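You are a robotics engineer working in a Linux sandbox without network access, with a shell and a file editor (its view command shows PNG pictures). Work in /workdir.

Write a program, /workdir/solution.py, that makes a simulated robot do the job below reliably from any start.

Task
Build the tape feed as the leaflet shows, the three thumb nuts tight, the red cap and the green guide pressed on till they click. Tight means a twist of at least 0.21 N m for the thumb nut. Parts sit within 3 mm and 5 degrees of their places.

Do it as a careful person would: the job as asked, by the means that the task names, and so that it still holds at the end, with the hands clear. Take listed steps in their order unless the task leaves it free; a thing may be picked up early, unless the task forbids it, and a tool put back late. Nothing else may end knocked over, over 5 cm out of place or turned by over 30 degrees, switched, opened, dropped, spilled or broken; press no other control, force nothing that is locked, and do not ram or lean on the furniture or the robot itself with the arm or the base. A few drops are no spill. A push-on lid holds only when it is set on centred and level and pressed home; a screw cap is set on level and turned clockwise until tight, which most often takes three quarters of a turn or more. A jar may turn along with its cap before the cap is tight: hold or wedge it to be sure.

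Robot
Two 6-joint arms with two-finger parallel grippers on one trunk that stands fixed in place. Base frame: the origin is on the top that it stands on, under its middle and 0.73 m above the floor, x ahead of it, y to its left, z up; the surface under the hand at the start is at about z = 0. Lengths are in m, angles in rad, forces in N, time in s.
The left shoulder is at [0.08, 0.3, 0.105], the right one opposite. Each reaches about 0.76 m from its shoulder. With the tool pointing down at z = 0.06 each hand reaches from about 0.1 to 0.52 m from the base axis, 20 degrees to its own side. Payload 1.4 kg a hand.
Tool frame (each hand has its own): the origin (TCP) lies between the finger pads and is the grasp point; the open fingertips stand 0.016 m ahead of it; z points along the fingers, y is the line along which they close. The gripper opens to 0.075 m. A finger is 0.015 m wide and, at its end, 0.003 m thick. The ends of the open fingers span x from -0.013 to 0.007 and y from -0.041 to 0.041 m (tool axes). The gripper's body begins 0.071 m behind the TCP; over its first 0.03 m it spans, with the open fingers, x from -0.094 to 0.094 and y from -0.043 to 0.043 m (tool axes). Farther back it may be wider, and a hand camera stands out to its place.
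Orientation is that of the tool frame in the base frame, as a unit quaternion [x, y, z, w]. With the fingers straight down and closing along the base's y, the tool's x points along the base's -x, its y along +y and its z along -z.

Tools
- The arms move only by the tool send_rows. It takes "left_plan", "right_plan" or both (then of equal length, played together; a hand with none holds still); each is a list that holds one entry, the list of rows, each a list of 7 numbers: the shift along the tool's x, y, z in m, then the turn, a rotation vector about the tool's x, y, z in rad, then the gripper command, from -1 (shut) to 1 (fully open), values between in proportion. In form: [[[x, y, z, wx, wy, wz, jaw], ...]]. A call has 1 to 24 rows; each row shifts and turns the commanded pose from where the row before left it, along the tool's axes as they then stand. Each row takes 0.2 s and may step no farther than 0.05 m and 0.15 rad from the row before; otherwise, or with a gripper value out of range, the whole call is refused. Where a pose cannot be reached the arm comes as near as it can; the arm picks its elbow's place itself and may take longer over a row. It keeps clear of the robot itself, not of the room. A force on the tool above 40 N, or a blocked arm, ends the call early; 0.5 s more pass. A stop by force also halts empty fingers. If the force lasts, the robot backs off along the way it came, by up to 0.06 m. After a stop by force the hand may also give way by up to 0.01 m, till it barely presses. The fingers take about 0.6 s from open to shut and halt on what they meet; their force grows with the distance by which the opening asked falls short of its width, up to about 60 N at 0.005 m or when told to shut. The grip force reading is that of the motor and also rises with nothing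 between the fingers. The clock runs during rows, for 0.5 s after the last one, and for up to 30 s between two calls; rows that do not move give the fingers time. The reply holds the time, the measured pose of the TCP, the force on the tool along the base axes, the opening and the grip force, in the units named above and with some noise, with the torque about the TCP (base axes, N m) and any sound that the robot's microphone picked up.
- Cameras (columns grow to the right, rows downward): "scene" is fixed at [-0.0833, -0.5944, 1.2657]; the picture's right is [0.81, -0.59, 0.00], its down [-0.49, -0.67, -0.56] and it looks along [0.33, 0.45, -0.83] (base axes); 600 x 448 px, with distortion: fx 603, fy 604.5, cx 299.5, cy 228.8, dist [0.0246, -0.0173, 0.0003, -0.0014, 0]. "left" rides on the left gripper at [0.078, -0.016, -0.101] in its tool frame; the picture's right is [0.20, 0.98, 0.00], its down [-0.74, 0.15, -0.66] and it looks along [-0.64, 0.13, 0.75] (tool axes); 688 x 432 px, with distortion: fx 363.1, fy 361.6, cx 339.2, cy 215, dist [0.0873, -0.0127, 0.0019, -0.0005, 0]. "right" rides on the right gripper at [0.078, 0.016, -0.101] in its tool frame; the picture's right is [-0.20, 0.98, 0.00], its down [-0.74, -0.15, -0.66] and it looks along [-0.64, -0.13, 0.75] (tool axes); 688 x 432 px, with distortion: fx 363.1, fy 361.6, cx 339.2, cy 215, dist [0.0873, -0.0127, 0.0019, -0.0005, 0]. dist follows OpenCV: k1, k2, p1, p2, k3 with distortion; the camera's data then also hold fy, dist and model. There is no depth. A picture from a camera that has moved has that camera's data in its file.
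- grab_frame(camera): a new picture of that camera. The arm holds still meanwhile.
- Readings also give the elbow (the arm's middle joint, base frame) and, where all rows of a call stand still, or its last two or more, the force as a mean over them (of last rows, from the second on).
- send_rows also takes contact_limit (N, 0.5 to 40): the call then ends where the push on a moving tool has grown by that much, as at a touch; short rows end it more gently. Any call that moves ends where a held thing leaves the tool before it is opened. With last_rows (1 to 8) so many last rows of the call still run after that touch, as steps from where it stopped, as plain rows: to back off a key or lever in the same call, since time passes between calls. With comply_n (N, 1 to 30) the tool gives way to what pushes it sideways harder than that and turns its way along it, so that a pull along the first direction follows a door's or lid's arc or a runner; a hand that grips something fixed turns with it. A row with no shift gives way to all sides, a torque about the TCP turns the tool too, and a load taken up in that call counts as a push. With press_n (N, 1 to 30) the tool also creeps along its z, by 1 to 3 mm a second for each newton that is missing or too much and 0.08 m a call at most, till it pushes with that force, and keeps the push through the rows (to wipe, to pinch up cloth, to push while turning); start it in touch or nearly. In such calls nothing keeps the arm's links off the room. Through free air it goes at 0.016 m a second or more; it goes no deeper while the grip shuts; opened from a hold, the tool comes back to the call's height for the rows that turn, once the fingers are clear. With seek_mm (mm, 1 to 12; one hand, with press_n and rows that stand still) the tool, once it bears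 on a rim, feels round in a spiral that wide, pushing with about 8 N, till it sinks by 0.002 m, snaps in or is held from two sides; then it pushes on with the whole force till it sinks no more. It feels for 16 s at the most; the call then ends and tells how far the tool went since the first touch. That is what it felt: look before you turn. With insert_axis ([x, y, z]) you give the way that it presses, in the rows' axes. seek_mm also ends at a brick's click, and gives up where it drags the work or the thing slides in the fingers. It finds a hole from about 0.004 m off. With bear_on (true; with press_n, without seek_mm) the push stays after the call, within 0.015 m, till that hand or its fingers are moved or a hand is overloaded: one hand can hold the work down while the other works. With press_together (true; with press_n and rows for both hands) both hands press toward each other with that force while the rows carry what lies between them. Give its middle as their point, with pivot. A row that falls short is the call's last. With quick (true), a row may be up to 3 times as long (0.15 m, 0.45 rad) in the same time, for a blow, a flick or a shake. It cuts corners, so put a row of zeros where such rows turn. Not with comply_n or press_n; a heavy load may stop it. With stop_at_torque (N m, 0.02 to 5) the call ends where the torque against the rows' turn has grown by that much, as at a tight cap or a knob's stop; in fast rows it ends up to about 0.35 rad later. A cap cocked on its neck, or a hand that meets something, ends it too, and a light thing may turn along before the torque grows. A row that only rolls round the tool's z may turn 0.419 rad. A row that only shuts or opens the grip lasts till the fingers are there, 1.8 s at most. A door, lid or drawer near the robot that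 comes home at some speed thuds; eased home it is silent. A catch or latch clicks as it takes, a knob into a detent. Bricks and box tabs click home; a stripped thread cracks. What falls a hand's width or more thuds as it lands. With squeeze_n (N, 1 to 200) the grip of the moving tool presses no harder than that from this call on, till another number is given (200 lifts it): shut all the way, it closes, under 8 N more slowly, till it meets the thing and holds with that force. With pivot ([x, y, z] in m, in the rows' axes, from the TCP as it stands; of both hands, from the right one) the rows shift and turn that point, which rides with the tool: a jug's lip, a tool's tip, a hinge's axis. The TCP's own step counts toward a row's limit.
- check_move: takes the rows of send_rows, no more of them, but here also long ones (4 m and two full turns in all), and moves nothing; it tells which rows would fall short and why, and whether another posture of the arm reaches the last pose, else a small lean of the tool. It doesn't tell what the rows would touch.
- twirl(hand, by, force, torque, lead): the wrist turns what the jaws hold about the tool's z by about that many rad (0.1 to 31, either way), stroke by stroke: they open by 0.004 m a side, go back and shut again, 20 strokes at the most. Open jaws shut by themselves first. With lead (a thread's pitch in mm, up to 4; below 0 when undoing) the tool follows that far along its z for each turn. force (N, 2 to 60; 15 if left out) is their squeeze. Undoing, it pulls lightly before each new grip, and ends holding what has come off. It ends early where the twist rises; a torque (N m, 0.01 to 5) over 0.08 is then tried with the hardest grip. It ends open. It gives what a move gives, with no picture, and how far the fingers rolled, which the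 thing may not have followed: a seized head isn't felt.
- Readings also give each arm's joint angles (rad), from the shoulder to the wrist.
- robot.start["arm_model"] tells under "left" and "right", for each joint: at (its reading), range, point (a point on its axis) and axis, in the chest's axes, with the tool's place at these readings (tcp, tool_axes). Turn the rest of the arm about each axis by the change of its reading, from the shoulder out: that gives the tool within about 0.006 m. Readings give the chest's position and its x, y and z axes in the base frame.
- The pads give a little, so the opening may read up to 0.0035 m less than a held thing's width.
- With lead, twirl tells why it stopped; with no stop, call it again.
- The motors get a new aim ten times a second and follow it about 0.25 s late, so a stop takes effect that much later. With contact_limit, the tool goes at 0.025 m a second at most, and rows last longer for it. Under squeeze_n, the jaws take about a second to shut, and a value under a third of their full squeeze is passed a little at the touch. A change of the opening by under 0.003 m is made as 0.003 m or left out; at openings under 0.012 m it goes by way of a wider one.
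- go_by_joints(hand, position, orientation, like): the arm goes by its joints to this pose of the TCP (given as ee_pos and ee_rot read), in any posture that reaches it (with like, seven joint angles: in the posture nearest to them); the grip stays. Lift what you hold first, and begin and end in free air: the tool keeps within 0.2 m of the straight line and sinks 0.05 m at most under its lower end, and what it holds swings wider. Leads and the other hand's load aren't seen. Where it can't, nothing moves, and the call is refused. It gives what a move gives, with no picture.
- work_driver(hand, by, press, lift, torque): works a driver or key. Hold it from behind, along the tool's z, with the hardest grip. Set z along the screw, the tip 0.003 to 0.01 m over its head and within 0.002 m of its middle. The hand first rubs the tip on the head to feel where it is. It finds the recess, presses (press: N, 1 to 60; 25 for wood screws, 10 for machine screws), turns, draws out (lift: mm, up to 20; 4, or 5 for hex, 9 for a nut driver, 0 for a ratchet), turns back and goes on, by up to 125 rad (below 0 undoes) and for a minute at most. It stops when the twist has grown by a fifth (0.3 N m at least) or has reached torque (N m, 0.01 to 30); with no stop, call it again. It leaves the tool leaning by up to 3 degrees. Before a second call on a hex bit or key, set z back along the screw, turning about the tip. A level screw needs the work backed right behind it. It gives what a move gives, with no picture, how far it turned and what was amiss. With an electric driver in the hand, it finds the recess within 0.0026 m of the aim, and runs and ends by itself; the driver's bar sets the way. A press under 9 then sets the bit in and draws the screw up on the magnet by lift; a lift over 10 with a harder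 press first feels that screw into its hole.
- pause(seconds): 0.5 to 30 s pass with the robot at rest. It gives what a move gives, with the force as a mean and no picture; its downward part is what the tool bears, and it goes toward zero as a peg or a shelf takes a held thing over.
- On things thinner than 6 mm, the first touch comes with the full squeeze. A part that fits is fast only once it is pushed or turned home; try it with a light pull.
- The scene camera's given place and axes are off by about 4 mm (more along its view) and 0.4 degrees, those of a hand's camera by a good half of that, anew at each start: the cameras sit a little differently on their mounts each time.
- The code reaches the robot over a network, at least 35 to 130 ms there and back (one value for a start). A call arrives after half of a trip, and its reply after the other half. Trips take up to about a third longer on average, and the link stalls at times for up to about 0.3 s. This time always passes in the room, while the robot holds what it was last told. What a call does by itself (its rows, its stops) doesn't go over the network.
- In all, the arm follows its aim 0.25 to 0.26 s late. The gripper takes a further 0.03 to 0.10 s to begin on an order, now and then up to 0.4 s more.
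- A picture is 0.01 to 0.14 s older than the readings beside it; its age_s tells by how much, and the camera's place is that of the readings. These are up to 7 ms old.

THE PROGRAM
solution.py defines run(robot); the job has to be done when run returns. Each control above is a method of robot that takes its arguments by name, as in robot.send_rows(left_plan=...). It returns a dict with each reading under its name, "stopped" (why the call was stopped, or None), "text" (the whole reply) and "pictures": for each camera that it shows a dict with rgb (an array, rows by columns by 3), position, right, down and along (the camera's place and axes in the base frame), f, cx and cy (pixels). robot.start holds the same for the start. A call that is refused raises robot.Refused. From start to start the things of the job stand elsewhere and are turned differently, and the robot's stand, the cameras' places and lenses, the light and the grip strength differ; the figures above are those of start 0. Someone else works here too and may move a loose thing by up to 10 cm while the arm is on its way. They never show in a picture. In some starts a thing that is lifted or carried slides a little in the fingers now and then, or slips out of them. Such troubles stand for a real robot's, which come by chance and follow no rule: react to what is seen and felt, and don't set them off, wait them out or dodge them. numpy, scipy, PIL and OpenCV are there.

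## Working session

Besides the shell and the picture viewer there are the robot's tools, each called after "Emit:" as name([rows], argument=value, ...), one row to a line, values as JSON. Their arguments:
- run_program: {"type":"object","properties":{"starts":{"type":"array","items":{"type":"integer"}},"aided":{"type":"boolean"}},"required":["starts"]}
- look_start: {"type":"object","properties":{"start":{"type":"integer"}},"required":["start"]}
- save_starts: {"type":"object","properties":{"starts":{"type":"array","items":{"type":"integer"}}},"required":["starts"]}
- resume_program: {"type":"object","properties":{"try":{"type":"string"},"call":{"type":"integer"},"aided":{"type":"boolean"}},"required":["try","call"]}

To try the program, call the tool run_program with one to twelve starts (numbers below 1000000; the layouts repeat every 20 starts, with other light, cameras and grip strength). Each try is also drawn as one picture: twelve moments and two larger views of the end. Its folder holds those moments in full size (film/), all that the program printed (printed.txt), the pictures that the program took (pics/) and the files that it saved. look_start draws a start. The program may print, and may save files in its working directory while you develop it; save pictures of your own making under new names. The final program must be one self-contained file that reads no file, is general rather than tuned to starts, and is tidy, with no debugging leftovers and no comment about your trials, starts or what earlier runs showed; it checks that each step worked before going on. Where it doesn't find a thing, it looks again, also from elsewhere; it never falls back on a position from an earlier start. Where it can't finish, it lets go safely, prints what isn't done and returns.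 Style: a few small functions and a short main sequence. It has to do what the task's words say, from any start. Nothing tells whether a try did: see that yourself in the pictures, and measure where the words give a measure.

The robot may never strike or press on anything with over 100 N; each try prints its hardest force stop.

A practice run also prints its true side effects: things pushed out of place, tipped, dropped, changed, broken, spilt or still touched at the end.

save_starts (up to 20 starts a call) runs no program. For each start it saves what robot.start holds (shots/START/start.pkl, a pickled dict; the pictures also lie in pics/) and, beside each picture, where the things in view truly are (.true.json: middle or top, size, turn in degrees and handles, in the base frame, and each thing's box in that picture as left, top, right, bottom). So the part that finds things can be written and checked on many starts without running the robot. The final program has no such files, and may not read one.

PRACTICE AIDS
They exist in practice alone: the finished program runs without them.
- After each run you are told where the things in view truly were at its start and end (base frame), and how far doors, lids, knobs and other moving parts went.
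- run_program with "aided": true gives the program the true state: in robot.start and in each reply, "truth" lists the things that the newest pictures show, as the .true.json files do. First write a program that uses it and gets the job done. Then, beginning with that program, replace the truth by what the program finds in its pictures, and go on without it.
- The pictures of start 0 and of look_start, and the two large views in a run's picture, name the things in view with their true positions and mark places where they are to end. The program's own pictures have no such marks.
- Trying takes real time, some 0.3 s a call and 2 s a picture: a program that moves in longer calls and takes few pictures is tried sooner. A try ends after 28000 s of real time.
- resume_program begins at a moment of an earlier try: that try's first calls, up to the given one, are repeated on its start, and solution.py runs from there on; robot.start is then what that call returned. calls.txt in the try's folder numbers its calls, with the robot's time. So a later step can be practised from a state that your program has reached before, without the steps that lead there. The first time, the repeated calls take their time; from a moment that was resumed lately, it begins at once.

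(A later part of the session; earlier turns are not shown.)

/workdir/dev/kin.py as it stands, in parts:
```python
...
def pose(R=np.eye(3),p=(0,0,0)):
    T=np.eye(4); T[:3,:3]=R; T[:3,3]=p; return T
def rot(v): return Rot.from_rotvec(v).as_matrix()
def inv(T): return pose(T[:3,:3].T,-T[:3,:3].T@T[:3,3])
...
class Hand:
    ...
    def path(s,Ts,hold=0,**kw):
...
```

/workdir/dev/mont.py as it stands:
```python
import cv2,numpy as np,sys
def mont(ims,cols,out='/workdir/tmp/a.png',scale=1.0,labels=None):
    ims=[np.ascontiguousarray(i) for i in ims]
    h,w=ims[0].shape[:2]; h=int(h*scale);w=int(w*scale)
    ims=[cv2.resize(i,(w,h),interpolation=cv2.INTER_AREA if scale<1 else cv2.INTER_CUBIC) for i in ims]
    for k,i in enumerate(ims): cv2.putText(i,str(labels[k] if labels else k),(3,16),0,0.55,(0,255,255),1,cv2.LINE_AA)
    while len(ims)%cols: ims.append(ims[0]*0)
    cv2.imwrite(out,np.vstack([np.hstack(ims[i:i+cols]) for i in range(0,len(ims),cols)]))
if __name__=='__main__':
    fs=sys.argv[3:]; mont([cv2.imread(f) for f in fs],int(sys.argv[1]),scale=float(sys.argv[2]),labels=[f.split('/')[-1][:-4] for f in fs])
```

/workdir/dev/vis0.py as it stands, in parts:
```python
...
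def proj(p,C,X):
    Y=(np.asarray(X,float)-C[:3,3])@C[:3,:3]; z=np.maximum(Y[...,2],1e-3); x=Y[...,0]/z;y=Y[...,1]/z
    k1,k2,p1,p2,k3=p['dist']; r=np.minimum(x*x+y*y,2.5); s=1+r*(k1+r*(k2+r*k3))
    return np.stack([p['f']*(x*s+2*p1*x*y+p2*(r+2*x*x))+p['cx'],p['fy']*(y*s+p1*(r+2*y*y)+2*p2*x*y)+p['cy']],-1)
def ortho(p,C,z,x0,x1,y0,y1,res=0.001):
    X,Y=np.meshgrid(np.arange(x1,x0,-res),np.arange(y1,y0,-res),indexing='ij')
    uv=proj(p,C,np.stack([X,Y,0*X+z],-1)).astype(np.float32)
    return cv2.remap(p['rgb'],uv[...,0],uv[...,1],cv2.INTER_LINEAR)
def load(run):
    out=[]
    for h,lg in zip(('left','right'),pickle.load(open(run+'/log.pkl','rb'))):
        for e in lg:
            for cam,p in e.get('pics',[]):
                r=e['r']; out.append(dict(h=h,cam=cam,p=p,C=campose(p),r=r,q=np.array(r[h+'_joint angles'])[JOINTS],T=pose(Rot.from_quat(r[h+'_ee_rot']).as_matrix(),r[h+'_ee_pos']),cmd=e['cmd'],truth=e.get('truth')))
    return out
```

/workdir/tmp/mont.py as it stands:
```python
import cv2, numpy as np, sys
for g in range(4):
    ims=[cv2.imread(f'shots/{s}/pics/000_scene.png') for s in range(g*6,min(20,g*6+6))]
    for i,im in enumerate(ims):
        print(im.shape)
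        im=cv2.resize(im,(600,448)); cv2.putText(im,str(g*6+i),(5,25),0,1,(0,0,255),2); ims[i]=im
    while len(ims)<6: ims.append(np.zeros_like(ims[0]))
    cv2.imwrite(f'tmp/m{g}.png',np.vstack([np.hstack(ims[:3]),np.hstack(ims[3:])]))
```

View /workdir/tmp/a.png

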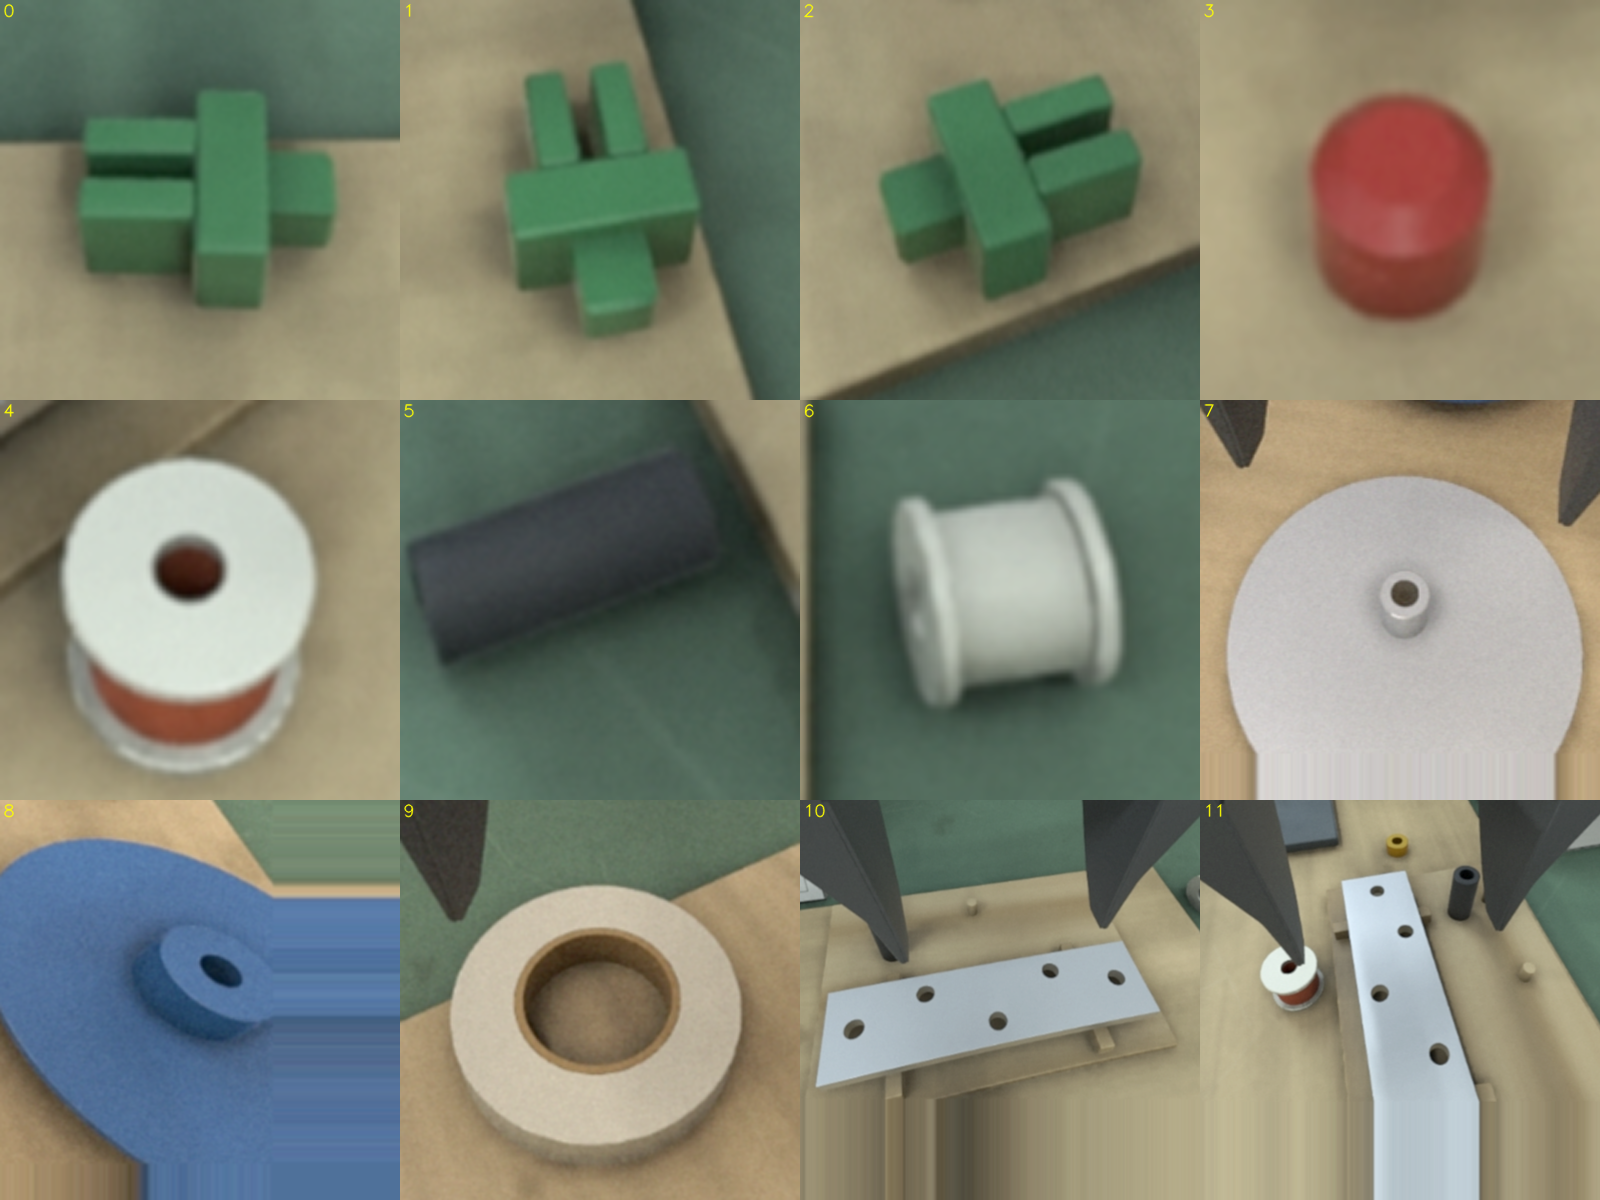

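```bash
cd /workdir/dev
cat > fit0.py <<'E'
from vis0 import *
from scipy.spatial import ConvexHull
from scipy.optimize import least_squares
def cyl(r,z0,z1,hole=0,r1=None,at=(0,0)): return ('c',r,r if r1 is None else r1,z0,z1,hole,*at)
def box(x0,x1,y0,y1,z0,z1): return ('b',x0,x1,y0,y1,z0,z1)
def corners(s):
    if s[0]=='b': return np.array([[x,y,z] for x in s[1:3] for y in s[3:5] for z in s[5:7]])
    a=np.linspace(0,2*np.pi,24,endpoint=False)
    return np.vstack([np.c_[s[6]+r*np.cos(a),s[7]+r*np.sin(a),0*a+z] for r,z in((s[1],s[3]),(s[2],s[4]))])
def planes(s): return np.unique(np.round(ConvexHull(corners(s)).equations,7),axis=0)
def hidden(X,c,P,eps=3e-4):
    a=X@P[:,:3].T+P[:,3]+eps; b=P[:,:3]@c+P[:,3]+eps
    with np.errstate(all='ignore'): t=a/(a-b)
    lo=np.where(a>0,np.where(b>0,np.inf,t),0).max(1); hi=np.where((a<=0)&(b>0),t,1).min(1)
    return lo<hi
def edges(s,c,n=40,nl=12):
    """points,tangents,kind (0 silhouette,1 crease,2 hole)"""
    X=[];Tn=[];K=[]
    if s[0]=='b':
        lim=np.array(s[1:]).reshape(3,2); t=(np.arange(nl)+.5)/nl
        for a in range(3):
            b,d=(a+1)%3,(a+2)%3
            for i in (0,1):
                for j in (0,1):
                    x=np.zeros((nl,3)); x[:,a]=lim[a,0]+t*(lim[a,1]-lim[a,0]); x[:,b]=lim[b,i]; x[:,d]=lim[d,j]
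                    f=int((c[b]-lim[b,i])*(2*i-1)>0)+int((c[d]-lim[d,j])*(2*j-1)>0)
                    X.append(x);Tn.append(np.tile(np.eye(3)[a],(nl,1)));K.append(np.full(nl,f-1))
    else:
        _,r0,r1,z0,z1,hole,x0,y0=s; o=np.array([x0,y0,0]); c=c-o; a=np.linspace(0,2*np.pi,n,endpoint=False); u=np.c_[np.cos(a),np.sin(a),0*a]; tn=np.c_[-u[:,1],u[:,0],0*a]
        k=(r0-r1)/(z1-z0); side=u@c-r0+k*(c[2]-z0)>0
        for r,z,f in((r0,z0,c[2]<z0),(r1,z1,c[2]>z1)):
            X.append(o+u*r+[0,0,z]);Tn.append(tn);K.append(side.astype(int)+int(f)-1)
            X.append(o+u*hole+[0,0,z]);Tn.append(tn);K.append(np.full(n,2 if f and hole else -1))
        cs=(r0-k*(c[2]-z0))/np.hypot(*c[:2]); t=(np.arange(nl//2)+.5)/(nl//2)
        for sg in(-1,1):
            b=np.arctan2(c[1],c[0])+sg*np.arccos(np.clip(cs,-1,1)); e=np.array([np.cos(b),np.sin(b),0]); A=e*r0+[0,0,z0];B=e*r1+[0,0,z1]
            X.append(o+A+t[:,None]*(B-A));Tn.append(np.tile((B-A)/np.linalg.norm(B-A),(len(t),1)));K.append(np.full(len(t),0 if abs(cs)<1 else -1))
    return np.vstack(X),np.vstack(Tn),np.concatenate(K)
def feat(rgb):
    f=np.sqrt(cv2.GaussianBlur(rgb.astype(np.float32),(0,0),0.6)+8); L=f.mean(2,keepdims=True); return L+2*(f-L)
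def measure(v,C,X,Tn,R):
    u=proj(v['p'],C,X); t=proj(v['p'],C,X+1e-4*Tn)-u; t/=np.linalg.norm(t,axis=1,keepdims=True)+1e-12; n=np.c_[t[:,1],-t[:,0]]
    s=np.arange(-R-1.5,R+1.6,0.5); P=0
    for d in(-1,0,1):
        w=(u[:,None]+s[None,:,None]*n[:,None]+d*t[:,None]).astype(np.float32); P=P+cv2.remap(v['f'],w[...,0],w[...,1],cv2.INTER_LINEAR,borderMode=cv2.BORDER_REPLICATE)/3
    g=np.linalg.norm(P[:,4:]-P[:,:-4],axis=2)/2; s=s[2:-2]
    pk=(g[:,1:-1]>=g[:,2:])&(g[:,1:-1]>g[:,:-2]); sc=g[:,1:-1]*pk*np.exp(-.5*(s[1:-1]/R)**2); i=sc.argmax(1)+1; k=np.arange(len(i))
    a,b,c=g[k,i-1],g[k,i],g[k,i+1]; off=s[i]+0.25*(a-c)/np.minimum(a-2*b+c,-1e-6); st=sc.max(1)
    h,w=v['f'].shape[:2]; ok=(u[:,0]>3)&(u[:,0]<w-4)&(u[:,1]>3)&(u[:,1]<h-4)&((X-C[:3,3])@C[:3,2]>0.02)
    ui=np.clip(u.astype(int),0,[w-1,h-1]); ok&=~v['mask'][ui[:,1],ui[:,0]]
    return u+n*np.clip(off,-R-1,R+1)[:,None],n,st*ok
def draw(v,C,X,s=2,col=(255,0,255),im=None):
    if im is None: im=cv2.resize((255*(v['p']['rgb']/255.)**0.8).astype(np.uint8)[...,::-1],None,fx=s,fy=s,interpolation=cv2.INTER_CUBIC)
    for u in proj(v['p'],C,X):
        if np.abs(u).max()<3000: cv2.circle(im,tuple(int(16*((a+.5)*s-.5)) for a in u),14,col,-1,cv2.LINE_AA,4)
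    return im
E
cat > ba.py <<'E'
from fit0 import *
from mont import mont
import json
V=load('../runs/004_start0'); V2=load('../runs/006_start0'); V+=[V2[i] for i in (13,14,15,16,23,24,25,26,27,28,29,30,31,32,33,34,35)]
for h in('left','right'):
    S=np.array([v['p']['rgb'] for v in V if v['h']==h]).astype(float).mean(3); m=(np.percentile(S,92,axis=0)<(85 if h=='left' else 120)).astype(np.uint8)
    m=cv2.dilate(cv2.morphologyEx(m,cv2.MORPH_OPEN,np.ones((3,3))),np.ones((9,9)))>0
    W=688; poly={'left':[(0,330),(35,285),(185,178),(232,138),(244,146),(242,180),(190,392),(328,402),(346,362),(405,362),(418,200),(432,174),(446,180),(472,228),(575,335),(622,432),(0,432)],'right':[(688,335),(640,285),(490,182),(444,138),(430,146),(434,180),(488,412),(338,416),(314,376),(260,378),(250,200),(238,174),(222,180),(190,232),(85,332),(25,432),(688,432)]}[h]
    m=cv2.dilate(cv2.fillPoly(np.zeros((432,688),np.uint8),[np.array(poly)],1),np.ones((5,5)))>0
    for v in V:
        if v['h']==h: v['mask']=m
for v in V: v['f']=feat(v['p']['rgb']); v['d']=np.zeros(6)
G=dict(px0=270,px1=400,py0=-22,py1=320,pz=19,bx0=250,bx1=525,by0=-325,by1=615,sx=335,sy=-7,sh=11,sz=29,si=5.5,
 x0=335,y0=255,z0=80,x1=335,y1=168,z1=77,x2=345,y2=135,z2=65,x3=325,y3=99,z3=75,x4=345,y4=60,z4=65,x5=335,y5=28,z5=77,rp=4,rt=2.6,ch=1.5,th=9,
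 n0x=445,n0y=55,n1x=496,n1y=103,nr=14.5,nh=4,nz=23,s0x=446,s0y=-40,s1x=435,s1y=115,s2x=488,s2y=249,sr=9,shl=4.5,spz=19.5,rx=475,ry=297,rr=19,rh=4.5,rz=19,
 ptx=320,pty=415,ptr=58,ptz=12,pthr=8,pthh=4.5,pthz=28,cx=465,cy=415,cr=52,cz0=21,cz1=24,chr=12,chh=4.5,chz=38,tx=362,ty=579,tr=50,th_=25,tz=28,
 gx0=398,gx1=442,gy0=-254,gy1=-86,gz=33,h0=-100,h1=-132,h2=-170,h3=-208,h4=-240,ha=430,hb=410,hc=420,hr=4.5,hr2=4.5,
 o0x=252,o0y=-81,o1x=363,o1y=-145,orr=15,oi=12,of=3,oh=4.5,oz=35,vx=473,vy=-116,vr=8,vh=4.5,vz=53,kx=325,ky=-286,kr=8,kt=6,kz=25,kc=3,
 tx0=380,tx1=520,ty0=-266,ty1=-74)
def model(g):
    g={k:x/1000 for k,x in g.items()}; S={}
    S['plate']=box(g['px0'],g['px1'],g['py0'],g['py1'],.009,g['pz']); S['board']=box(g['bx0'],g['bx1'],g['by0'],g['by1'],0,.009)
    S['sock']=box(g['sx']-g['sh'],g['sx']+g['sh'],g['sy']-g['sh'],g['sy']+g['sh'],g['pz'],g['sz'])
    S['socki']=box(g['sx']-g['si'],g['sx']+g['si'],g['sy']-g['si'],g['sy']+g['si'],g['sz'],g['sz']+1e-5)
    for i in range(6):
        at=(g[f'x{i}'],g[f'y{i}']);z=g[f'z{i}']
        S[f'tip{i}']=cyl(g['rp'],z-g['ch'],z,r1=g['rt'],at=at)
        if i in(0,1,5): S[f'thr{i}']=cyl(g['rp'],z-g['th'],z-g['ch'],at=at)
    for i in range(2): S[f'nut{i}']=cyl(g['nr'],.009+.004,g['nz'],g['nh'],at=(g[f'n{i}x'],g[f'n{i}y']))
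    for i in range(3): S[f'sp{i}']=cyl(g['sr'],.009,g['spz'],g['shl'],at=(g[f's{i}x'],g[f's{i}y']))
    S['ring']=cyl(g['rr'],.009,g['rz'],g['rh'],at=(g['rx'],g['ry']))
    at=(g['ptx'],g['pty']); S['pt']=cyl(g['ptr'],.009,g['ptz'],at=at); S['pth']=cyl(g['pthr'],g['ptz'],g['pthz'],g['pthh'],at=at)
    at=(g['cx'],g['cy']); S['c']=cyl(g['cr'],g['cz0'],g['cz1'],at=at); S['chub']=cyl(g['chr'],g['cz1'],g['chz'],g['chh'],at=at)
    S['reel']=cyl(g['tr'],.009,g['tz'],g['th_'],at=(g['tx'],g['ty']))
    S['bridge']=box(g['gx0'],g['gx1'],g['gy0'],g['gy1'],.025,g['gz'])
    for i,x in enumerate(('hc','ha','hb','ha','hc')): S[f'bh{i}']=cyl(1e-4,g['gz']-1e-4,g['gz'],g['hr' if x=='hc' else 'hr2'],at=(g[x],g[f'h{i}']))
    for i in range(2):
        at=(g[f'o{i}x'],g[f'o{i}y']); S[f'ro{i}a']=cyl(g['orr'],.009,.009+g['of'],at=at); S[f'ro{i}b']=cyl(g['oi'],.009+g['of'],g['oz']-g['of'],at=at); S[f'ro{i}c']=cyl(g['orr'],g['oz']-g['of'],g['oz'],g['oh'],at=at)
    S['sleeve']=cyl(g['vr'],.015,g['vz'],g['vh'],at=(g['vx'],g['vy']))
    at=(g['kx'],g['ky']); S['cap']=cyl(g['kr'],.009,g['kz']-g['kc'],at=at); S['capt']=cyl(g['kr'],g['kz']-g['kc'],g['kz'],r1=g['kt'],at=at)
    return S
def cam(v,d=None):
    d=v['d'] if d is None else d
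    return v['T']@pose(rot(d[3:]),d[:3])@inv(v['T'])@v['C']
def pts(S,c,names=None):
    return [(k,)+edges(s,c,24,60 if k in('plate','board') else 8) for k,s in S.items() if names is None or k in names]
def observe(v,S,PL,R,names=None):
    C=cam(v);c=C[:3,3]; out={}
    for k,X,Tn,K in pts(S,c,names):
        ok=(K==0)|(K==2)
        if k in('sock','socki'): ok=(K>=0)&(X[:,2]>S['sock'][6]-1e-4)
        if k.startswith('tip'): ok=(K>=0)&((X[:,2]>S[k][4]-1e-5)&(K==0)|(X[:,2]<S[k][3]+1e-5)&((K==0)|(k[3] in '234')))
        if k.startswith('thr'): ok=(K==0)&(X[:,2]<S[k][4]-1e-5)
        if k.startswith('bh'): ok=K==2
        if k.endswith('b') and k.startswith('ro'): ok&=np.abs(Tn[:,2])>.5
        if k in('cap','capt'): ok&=np.abs(X[:,2]-S['cap'][4])>1e-5
        if k in('pth','chub'): ok&=X[:,2]>S[k][3]+1e-4
        ok&=np.linalg.norm(X-c,axis=1)<(.45 if k in('plate','board') else .33)
        u=proj(v['p'],C,X); ok&=(u[:,0]>0)&(u[:,0]<688)&(u[:,1]>0)&(u[:,1]<432)
        if not ok.any(): continue
        for kk,P in PL.items(): ok[ok]&=~hidden(X[ok],c,P)
        if not ok.any(): continue
        m,n,st=measure(v,C,X[ok],Tn[ok],R); idx=np.flatnonzero(ok); good=st>0.25
        if good.any(): out[k]=(idx[good],m[good],n[good],np.minimum(st[good],1)*(0.4 if k.startswith('nut') else 1))
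    return out
def resid(v,S,obs,d=None):
    C=cam(v,d); c0=cam(v)[:3,3]; r=[]
    for k,(idx,m,n,w) in obs.items():
        X=edges(S[k],c0,24,60 if k in('plate','board') else 8)[0][idx]; r.append(((proj(v['p'],C,X)-m)*n).sum(1))
    return np.concatenate(r) if r else np.zeros(0)
if __name__=='__main__':
    import os,sys
    keys=list(G); G0=dict(G)
    if os.path.exists('ba.pkl'):
        g,ds=pickle.load(open('ba.pkl','rb')); G.update({k:x for k,x in g.items() if k in G})
        for v,d in zip(V,ds): v['d']=d
    sig=np.array([0.3 if k in('n0x','n0y','n1x','n1y','s0x','s0y','s1x','s1y','s2x','s2y','rx','ry','ptx','pty','cx','cy','tx','ty','o0x','o0y','o1x','o1y','vx','vy','kx','ky','by0','by1') else 8 for k in keys])
    for R,sc,geo in eval(sys.argv[1]):
        S=model(G); PL={k:planes(s) for k,s in S.items() if k[:2] not in('bh',) and k!='socki'}
        n=len(keys);H=np.zeros((n+6*len(V),)*2);b=np.zeros(len(H)); allr=[]
        dS=[model({**G,k:G[k]+.01}) for k in keys]
        for i,v in enumerate(V):
            obs=observe(v,S,PL,R,None if geo else ('plate','board','bridge','pt','c','reel')); r=resid(v,S,obs); w=np.concatenate([o[3] for o in obs.values()])/(1+(r/sc)**2)/.7**2; J=np.zeros((len(r),n+6))
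            for j in range(6): J[:,n+j]=(resid(v,S,obs,v['d']+np.eye(6)[j]*1e-5)-r)/1e-5
            st=0
            for k,o in obs.items():
                sl=slice(st,st+len(o[0])); st+=len(o[0])
                if geo:
                  for j in range(n):
                    if dS[j][k]!=S[k]: J[sl,j]=(resid(v,dS[j],{k:o})-r[sl])/.01
            ix=np.r_[:n,n+6*i:n+6*i+6]; H[np.ix_(ix,ix)]+=J.T@(J*w[:,None]); b[ix]+=J.T@(w*r); allr.append(r)
        P=np.r_[1/sig**2,np.tile(1/np.array([.003]*3+[.02]*3)**2,len(V))]; x=np.r_[[G[k]-G0[k] for k in keys],np.concatenate([v['d'] for v in V])]
        dx=-np.linalg.solve(H+np.diag(P),b+P*x)
        if geo:
            for j,k in enumerate(keys): G[k]+=dx[j]
        for i,v in enumerate(V): v['d']=v['d']+dx[n+6*i:n+6*i+6]
        print(R,np.median(np.abs(np.concatenate(allr))),flush=True)
    pickle.dump((G,[v['d'] for v in V]),open('ba.pkl','wb'))
    print(' '.join(f'{k}={x:.1f}' for k,x in G.items()))
    S=model(G); ims=[]
    for i in (3,7,14,30,50,40):
        v=V[i];obs=observe(v,S,PL,R); ims.append(draw(v,cam(v),np.vstack([edges(S[k],cam(v)[:3,3],24,60 if k in('plate','board') else 8)[0][o[0]] for k,o in obs.items()]),1.3))
    mont(ims,2)
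E
time python3 ba.py "[(12,5,0)]*2+[(6,2,0)]*2+[(6,2,1)]*3+[(4,1,1)]*3"
```

```text
12 3.3703347742183576
12 0.8945849574967342
6 0.4796255966534959
6 0.3431854993030758
6 0.9694650219619425
6 0.7386596947815484
6 0.6989317983259037
4 0.5936417579579222
4 0.5014714647506265
4 0.4440527372000853
px0=270.4 px1=399.8 py0=-24.2 py1=315.8 pz=19.2 bx0=251.2 bx1=528.4 by0=-324.1 by1=615.1 sx=334.8 sy=-8.7 sh=10.4 sz=31.5 si=5.6 x0=335.4 y0=252.4 z0=77.6 x1=335.2 y1=166.5 z1=74.8 x2=343.5 y2=131.9 z2=63.4 x3=324.3 y3=97.8 z3=71.4 x4=344.0 y4=58.8 z4=63.0 x5=333.3 y5=24.7 z5=77.5 rp=3.7 rt=3.3 ch=0.8 th=11.1 n0x=445.0 n0y=54.4 n1x=496.1 n1y=102.4 nr=14.3 nh=4.0 nz=22.2 s0x=446.5 s0y=-39.2 s1x=434.7 s1y=114.1 s2x=487.7 s2y=248.9 sr=8.5 shl=4.2 spz=18.9 rx=474.1 ry=296.5 rr=17.9 rh=1.6 rz=20.9 ptx=320.2 pty=415.4 ptr=58.3 ptz=10.0 pthr=4.3 pthh=4.4 pthz=25.9 cx=465.4 cy=415.1 cr=51.9 cz0=20.9 cz1=24.8 chr=12.7 chh=4.3 chz=38.6 tx=362.1 ty=579.3 tr=50.2 th_=27.0 tz=27.6 gx0=398.7 gx1=443.1 gy0=-253.5 gy1=-85.3 gz=32.1 h0=-99.3 h1=-134.4 h2=-169.8 h3=-205.0 h4=-240.2 ha=431.9 hb=409.6 hc=420.7 hr=4.5 hr2=4.5 o0x=251.2 o0y=-80.8 o1x=363.2 o1y=-144.7 orr=15.0 oi=12.5 of=2.8 oh=4.1 oz=34.2 vx=474.0 vy=-115.4 vr=7.5 vh=4.1 vz=52.7 kx=325.2 ky=-286.6 kr=8.0 kt=5.1 kz=23.7 kc=3.1 tx0=380.0 tx1=520.0 ty0=-266.0 ty1=-74.0
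real	0m33.728s
user	1m0.236s
sys	0m1.013s
```

View /workdir/tmp/a.png

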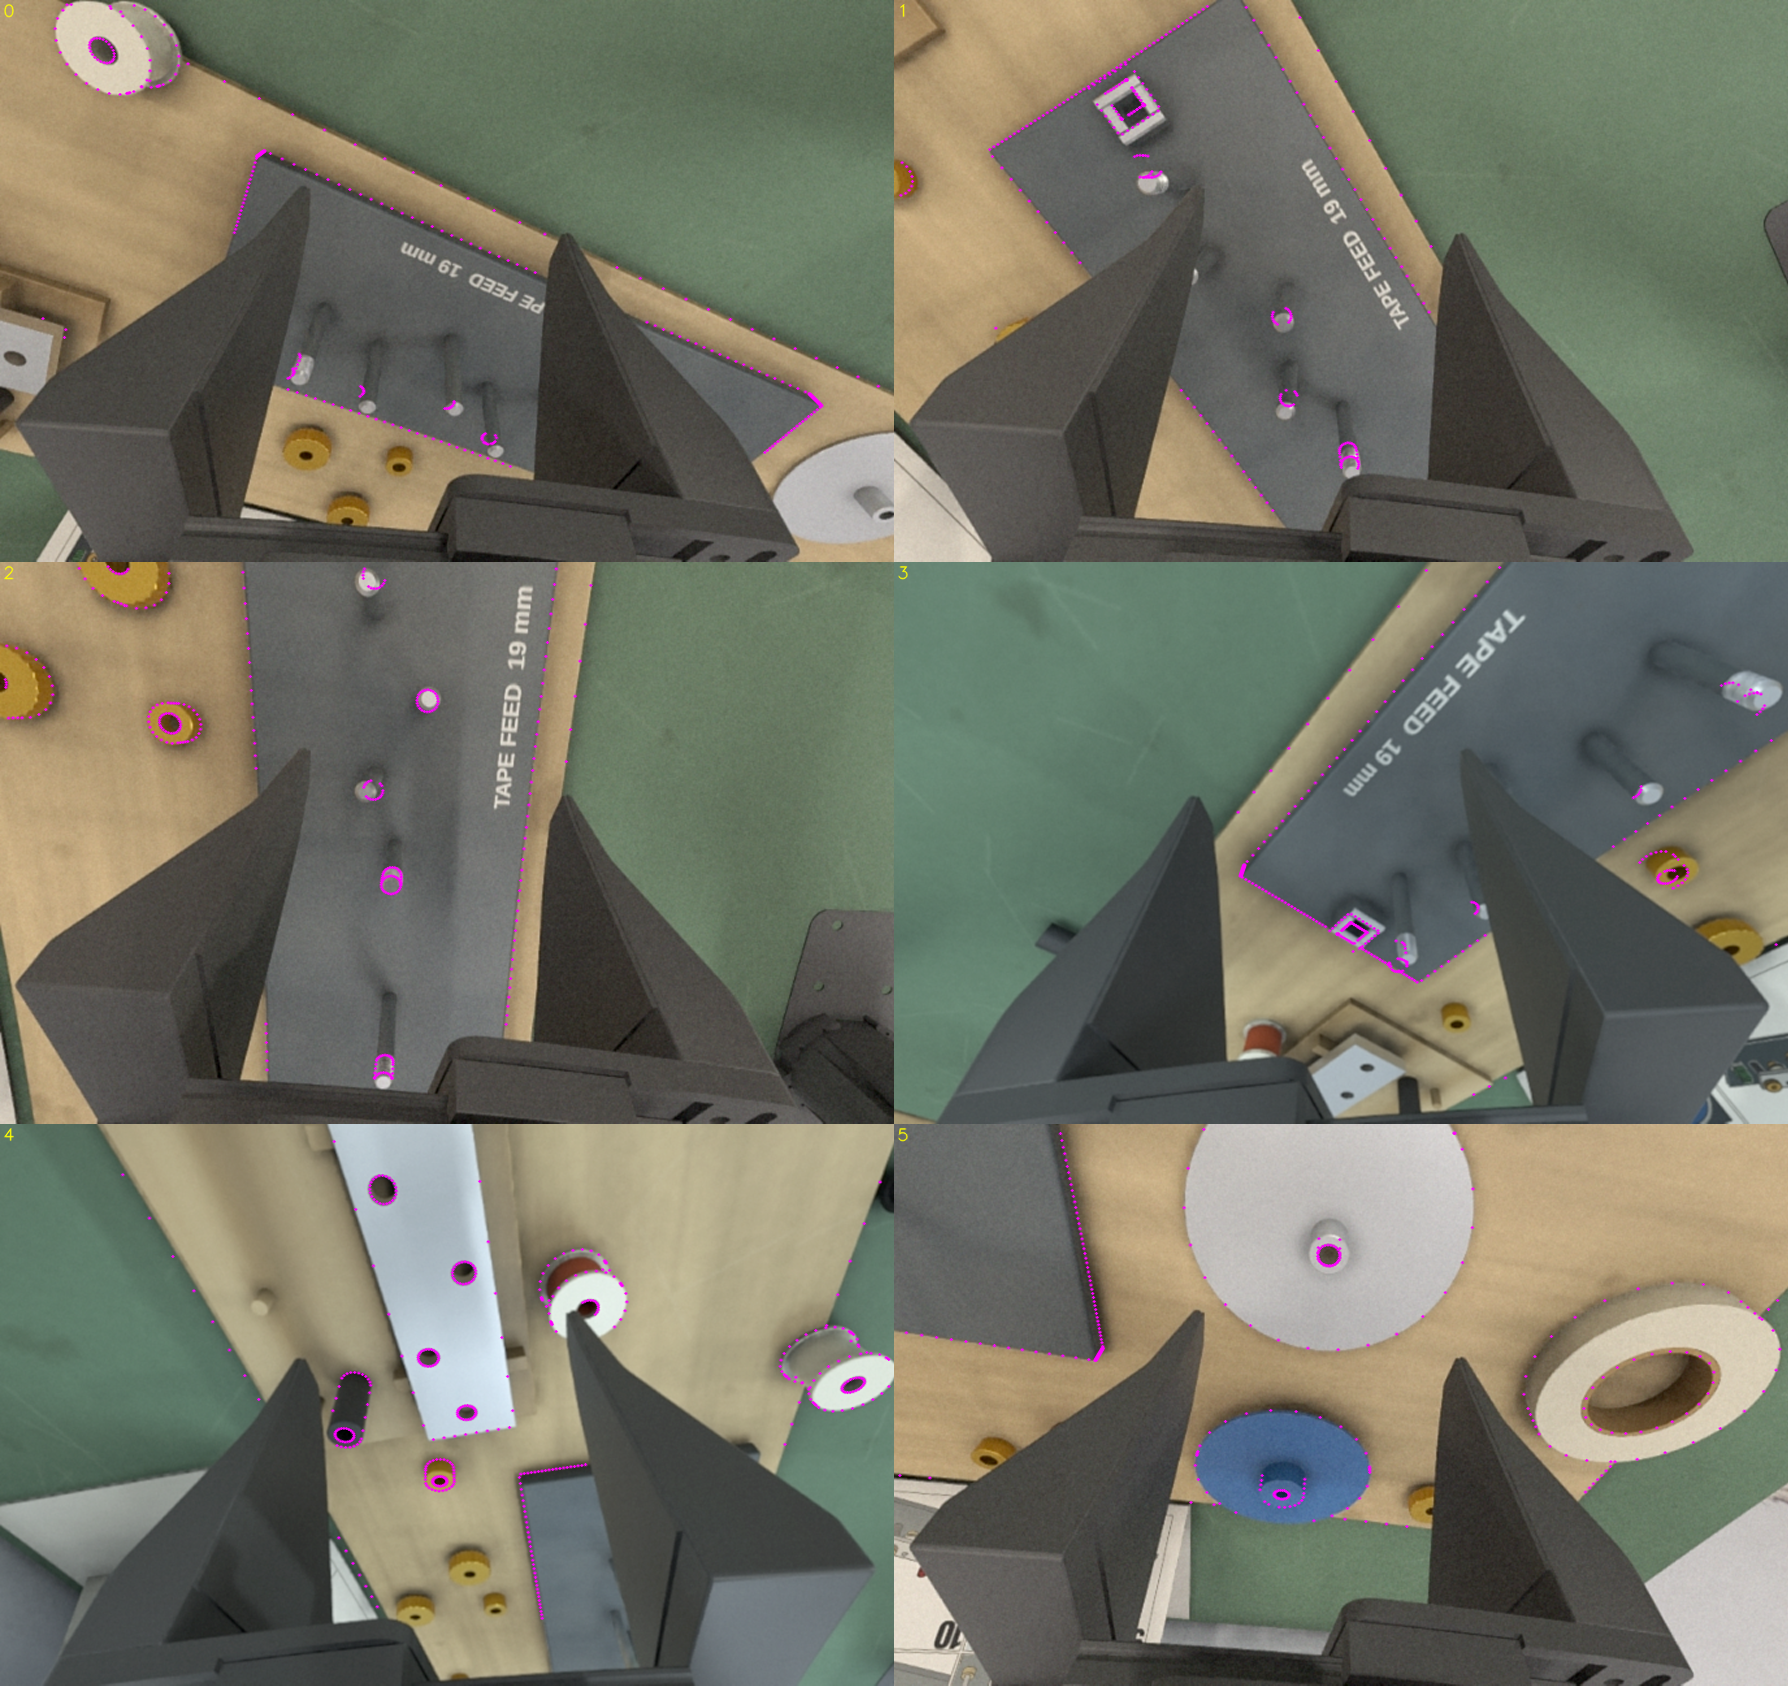

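```bash
cd /workdir/dev; python3 - <<'E'
import pickle
G,ds=pickle.load(open('ba.pkl','rb'))
G.update(x1=335,y1=165,z1=77,x2=346,y2=130,z2=66,x3=324,y3=95,z3=74,x4=346,y4=60,z4=66,x5=335,y5=25,z5=77,x0=335,y0=250,z0=79,rp=4,rt=2.6,ch=1.4,th=10,sy=-7,sh=10,sz=29,si=5.3,rr=19,rh=4.2,rz=19,rx=475,ry=297,pthr=7.5,pthz=28,ptz=12,th_=24.5,sr=9)
pickle.dump((G,ds),open('ba.pkl','wb'))
from fit0 import *
from ba import *
# triangulate bright tip centroids
for v,d in zip(V,ds): v['d']=d
for i in range(6):
    X=np.array([G[f'x{i}'],G[f'y{i}'],G[f'z{i}']])/1000; 
    best=[]
    g=np.stack(np.meshgrid(*[np.arange(-.008,.0081,.0005)]*3,indexing='ij'),-1).reshape(-1,3)+X; sc=np.zeros(len(g))
    for v in V[:40]:
        u=proj(v['p'],cam(v),g); c=proj(v['p'],cam(v),X)
        if 10<c[0]<678 and 10<c[1]<422 and not v['mask'][int(c[1]),int(c[0])]:
            im=cv2.GaussianBlur(v['p']['rgb'][...,2].astype(np.float32),(0,0),2.0); ui=np.clip(np.round(u).astype(int),0,[687,431]); sc+=im[ui[:,1],ui[:,0]]
    print(i,g[sc.argmax()]*1000)
E
```

```text
0 [334.5 253.   77.5]
1 [334.5 171.   69. ]
2 [345.5 134.   67.5]
3 [324.   98.5  73. ]
4 [346.  63.  67.]
5 [335.   29.   73.5]
```

```bash
cd /workdir/dev; python3 - <<'E'
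import pickle
G,ds=pickle.load(open('ba.pkl','rb'))
G.update(y0=253,z0=80,y1=169,z1=76,y2=134,z2=67.5,y3=99,z3=73.5,y4=64,z4=67.5,y5=29,z5=76,sy=-6)
pickle.dump((G,ds),open('ba.pkl','wb'))
E
python3 ba.py "[(4,2,1)]*4+[(3,1,1)]*4+[(2,0.7,1)]*4" | tail -2; python3 - <<'E'
from ba import *
G,ds=pickle.load(open('ba.pkl','rb'))
np.set_printoptions(precision=1,suppress=True,linewidth=200)
for v,d in list(zip(V,ds))[:40:2]: print(v['h'][0],np.round(v['q'],2)*100,v['T'][:3,:3]@d[:3]*1000,np.degrees(v['T'][:3,:3]@d[3:]),np.degrees(d[3:]))
for v,d in zip(V,ds): v['d']=d
S=model(G);PL={k:planes(s) for k,s in S.items() if k[:2] not in('bh',) and k!='socki'};ims=[]
for i,k in ((3,'tip2'),(4,'tip5'),(7,'sock'),(14,'tip3'),(9,'tip0'),(30,'tip5'),(0,'ring'),(40,'pth')):
    v=V[i];obs=observe(v,S,PL,2); im=draw(v,cam(v),np.vstack([edges(S[k],cam(v)[:3,3],24,60 if k in('plate','board') else 8)[0][o[0]] for k,o in obs.items()]),6)
    u=proj(v['p'],cam(v),corners(S[k]).mean(0))*6; ims.append(cv2.getRectSubPix(im,(400,400),tuple(u)))
mont(ims,4)
E
```

```text
2 0.22412130236280017
px0=270.7 px1=399.7 py0=-26.3 py1=315.9 pz=18.9 bx0=251.7 bx1=531.1 by0=-324.2 by1=614.6 sx=334.9 sy=-6.7 sh=10.5 sz=30.5 si=5.2 x0=335.0 y0=252.6 z0=77.7 x1=335.0 y1=167.0 z1=74.6 x2=346.0 y2=132.1 z2=67.4 x3=324.0 y3=97.2 z3=73.1 x4=346.0 y4=62.3 z4=67.3 x5=334.9 y5=27.2 z5=74.5 rp=3.9 rt=3.1 ch=1.6 th=11.4 n0x=445.0 n0y=55.4 n1x=496.0 n1y=103.2 nr=14.3 nh=4.0 nz=21.9 s0x=446.2 s0y=-40.1 s1x=434.7 s1y=115.0 s2x=487.8 s2y=249.2 sr=8.7 shl=4.2 spz=18.8 rx=475.1 ry=297.0 rr=19.0 rh=4.2 rz=18.0 ptx=320.3 pty=415.2 ptr=58.1 ptz=10.1 pthr=7.6 pthh=4.3 pthz=26.0 cx=464.9 cy=414.7 cr=51.7 cz0=20.9 cz1=23.5 chr=12.8 chh=4.3 chz=37.7 tx=362.4 ty=579.6 tr=50.1 th_=25.9 tz=27.8 gx0=397.9 gx1=442.8 gy0=-254.6 gy1=-86.0 gz=31.9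 h0=-100.1 h1=-135.2 h2=-170.4 h3=-205.4 h4=-240.7 ha=431.6 hb=409.4 hc=420.4 hr=4.5 hr2=4.5 o0x=251.5 o0y=-80.8 o1x=363.3 o1y=-145.2 orr=15.1 oi=12.5 of=0.8 oh=4.1 oz=33.4 vx=473.4 vy=-116.4 vr=7.7 vh=4.1 vz=52.3 kx=324.8 ky=-286.5 kr=7.9 kt=4.9 kz=24.0 kc=3.1 tx0=380.0 tx1=520.0 ty0=-266.0 ty1=-74.0
l [  61.   24.  172.  134.  194. -117.] [ 0.3 -1.8 -0.4] [-0.6 -1.  -0.3] [-1.2 -0.3 -0.2]
l [  13.  -14.  187.  137.  141. -127.] [0.2 0.5 0.2] [-0.3 -1.8 -0.7] [-1.6 -0.6  0.9]
l [ 66.   6. 178. 130. 152. 164.] [-5.5 -5.6  3. ] [-0.8 -1.1 -0.9] [1.3 0.1 1. ]
l [  26.   20.  148.  144.  140. -150.] [ 1.4  1.  -0.3] [-0.6 -1.2 -0.4] [-1.2 -0.4  0.6]
l [ 55.  22. 168. 139. 176. -87.] [1.3 2.7 0. ] [-1.3 -1.  -0.5] [-0.9 -1.4  0.3]
l [ 15. -12. 200. 136. 160. -30.] [-1.6  0.5  0.1] [-0.8 -1.8 -0.4] [-0.1 -2.   0.4]
l [ 77.  13. 162. 142. 162. 197.] [-3.3 -3.7 -0.9] [-0.6 -1.2 -0.4] [1.4 0.1 0.4]
l [ 22.   5. 194. 111. 114. 168.] [-2.3  0.6  1.8] [-0.5 -1.8 -0.4] [1.5 0.3 1.1]
l [ 86.  35. 148. 144. 153.  33.] [-1.6 -0.7 -2.4] [-0.9 -1.2 -0.4] [ 0.1 -1.5  0.4]
l [ 96.  53. 116. 140. 147. 193.] [-5.6 -2.6 -1. ] [-0.8 -1.3 -0.9] [ 1.4 -0.1  1. ]
l [ -16.  -18.  181.  150.  154. -142.] [0.3 2.6 1.1] [-0.2 -1.7 -0.7] [-1.5 -0.8  0.7]
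l [ 46.  15. 167. 144. 126. 120.] [-1.6 -0.7 -0.4] [-0.6 -1.9 -0.3] [ 1.5 -0.9  0.9]
l [ 65.  16. 172. 131. 141. 133.] [-2.6 -1.  -0.6] [-0.5 -1.5 -0.4] [ 1.3 -0.9  0.6]
r [ 80.  49. 131. 134. 127. 154.] [ 3.4 -2.7 -9.1] [-2.4 -0.6  0.1] [ 1.3 -2.1  0.2]
r [  57.   19.  161.  124.  140. -101.] [-1.  -3.1 -3.7] [-2.  -0.  -0.1] [0.  2.  0.1]
r [ 93.  57. 117. 139. 141. 164.] [ 4.3 -4.2 -9.6] [-2.3 -0.8  0. ] [ 1.2 -2.2  0.2]
r [ 76.  20. 146. 150. 158. -50.] [-0.5 -0.8 -3.7] [-2.  -0.7 -0. ] [1.2 1.7 0. ]
r [ 84.  -7. 172. 148. 157.  -4.] [-0.3 -1.2 -4.4] [-2.2 -0.9 -0.1] [2.1 1.2 0.1]
r [ -14.  -10.  177.  150.  125. -162.] [-7.   1.  -2.2] [-1.7 -0.5 -0.7] [0.9 1.7 0.4]
r [ -16.   -4.  173.  148.  127. -167.] [-4.9 -4.8 -6.8] [ 1.  -0.2 -0.5] [ 0.2 -1.   0.5]
```

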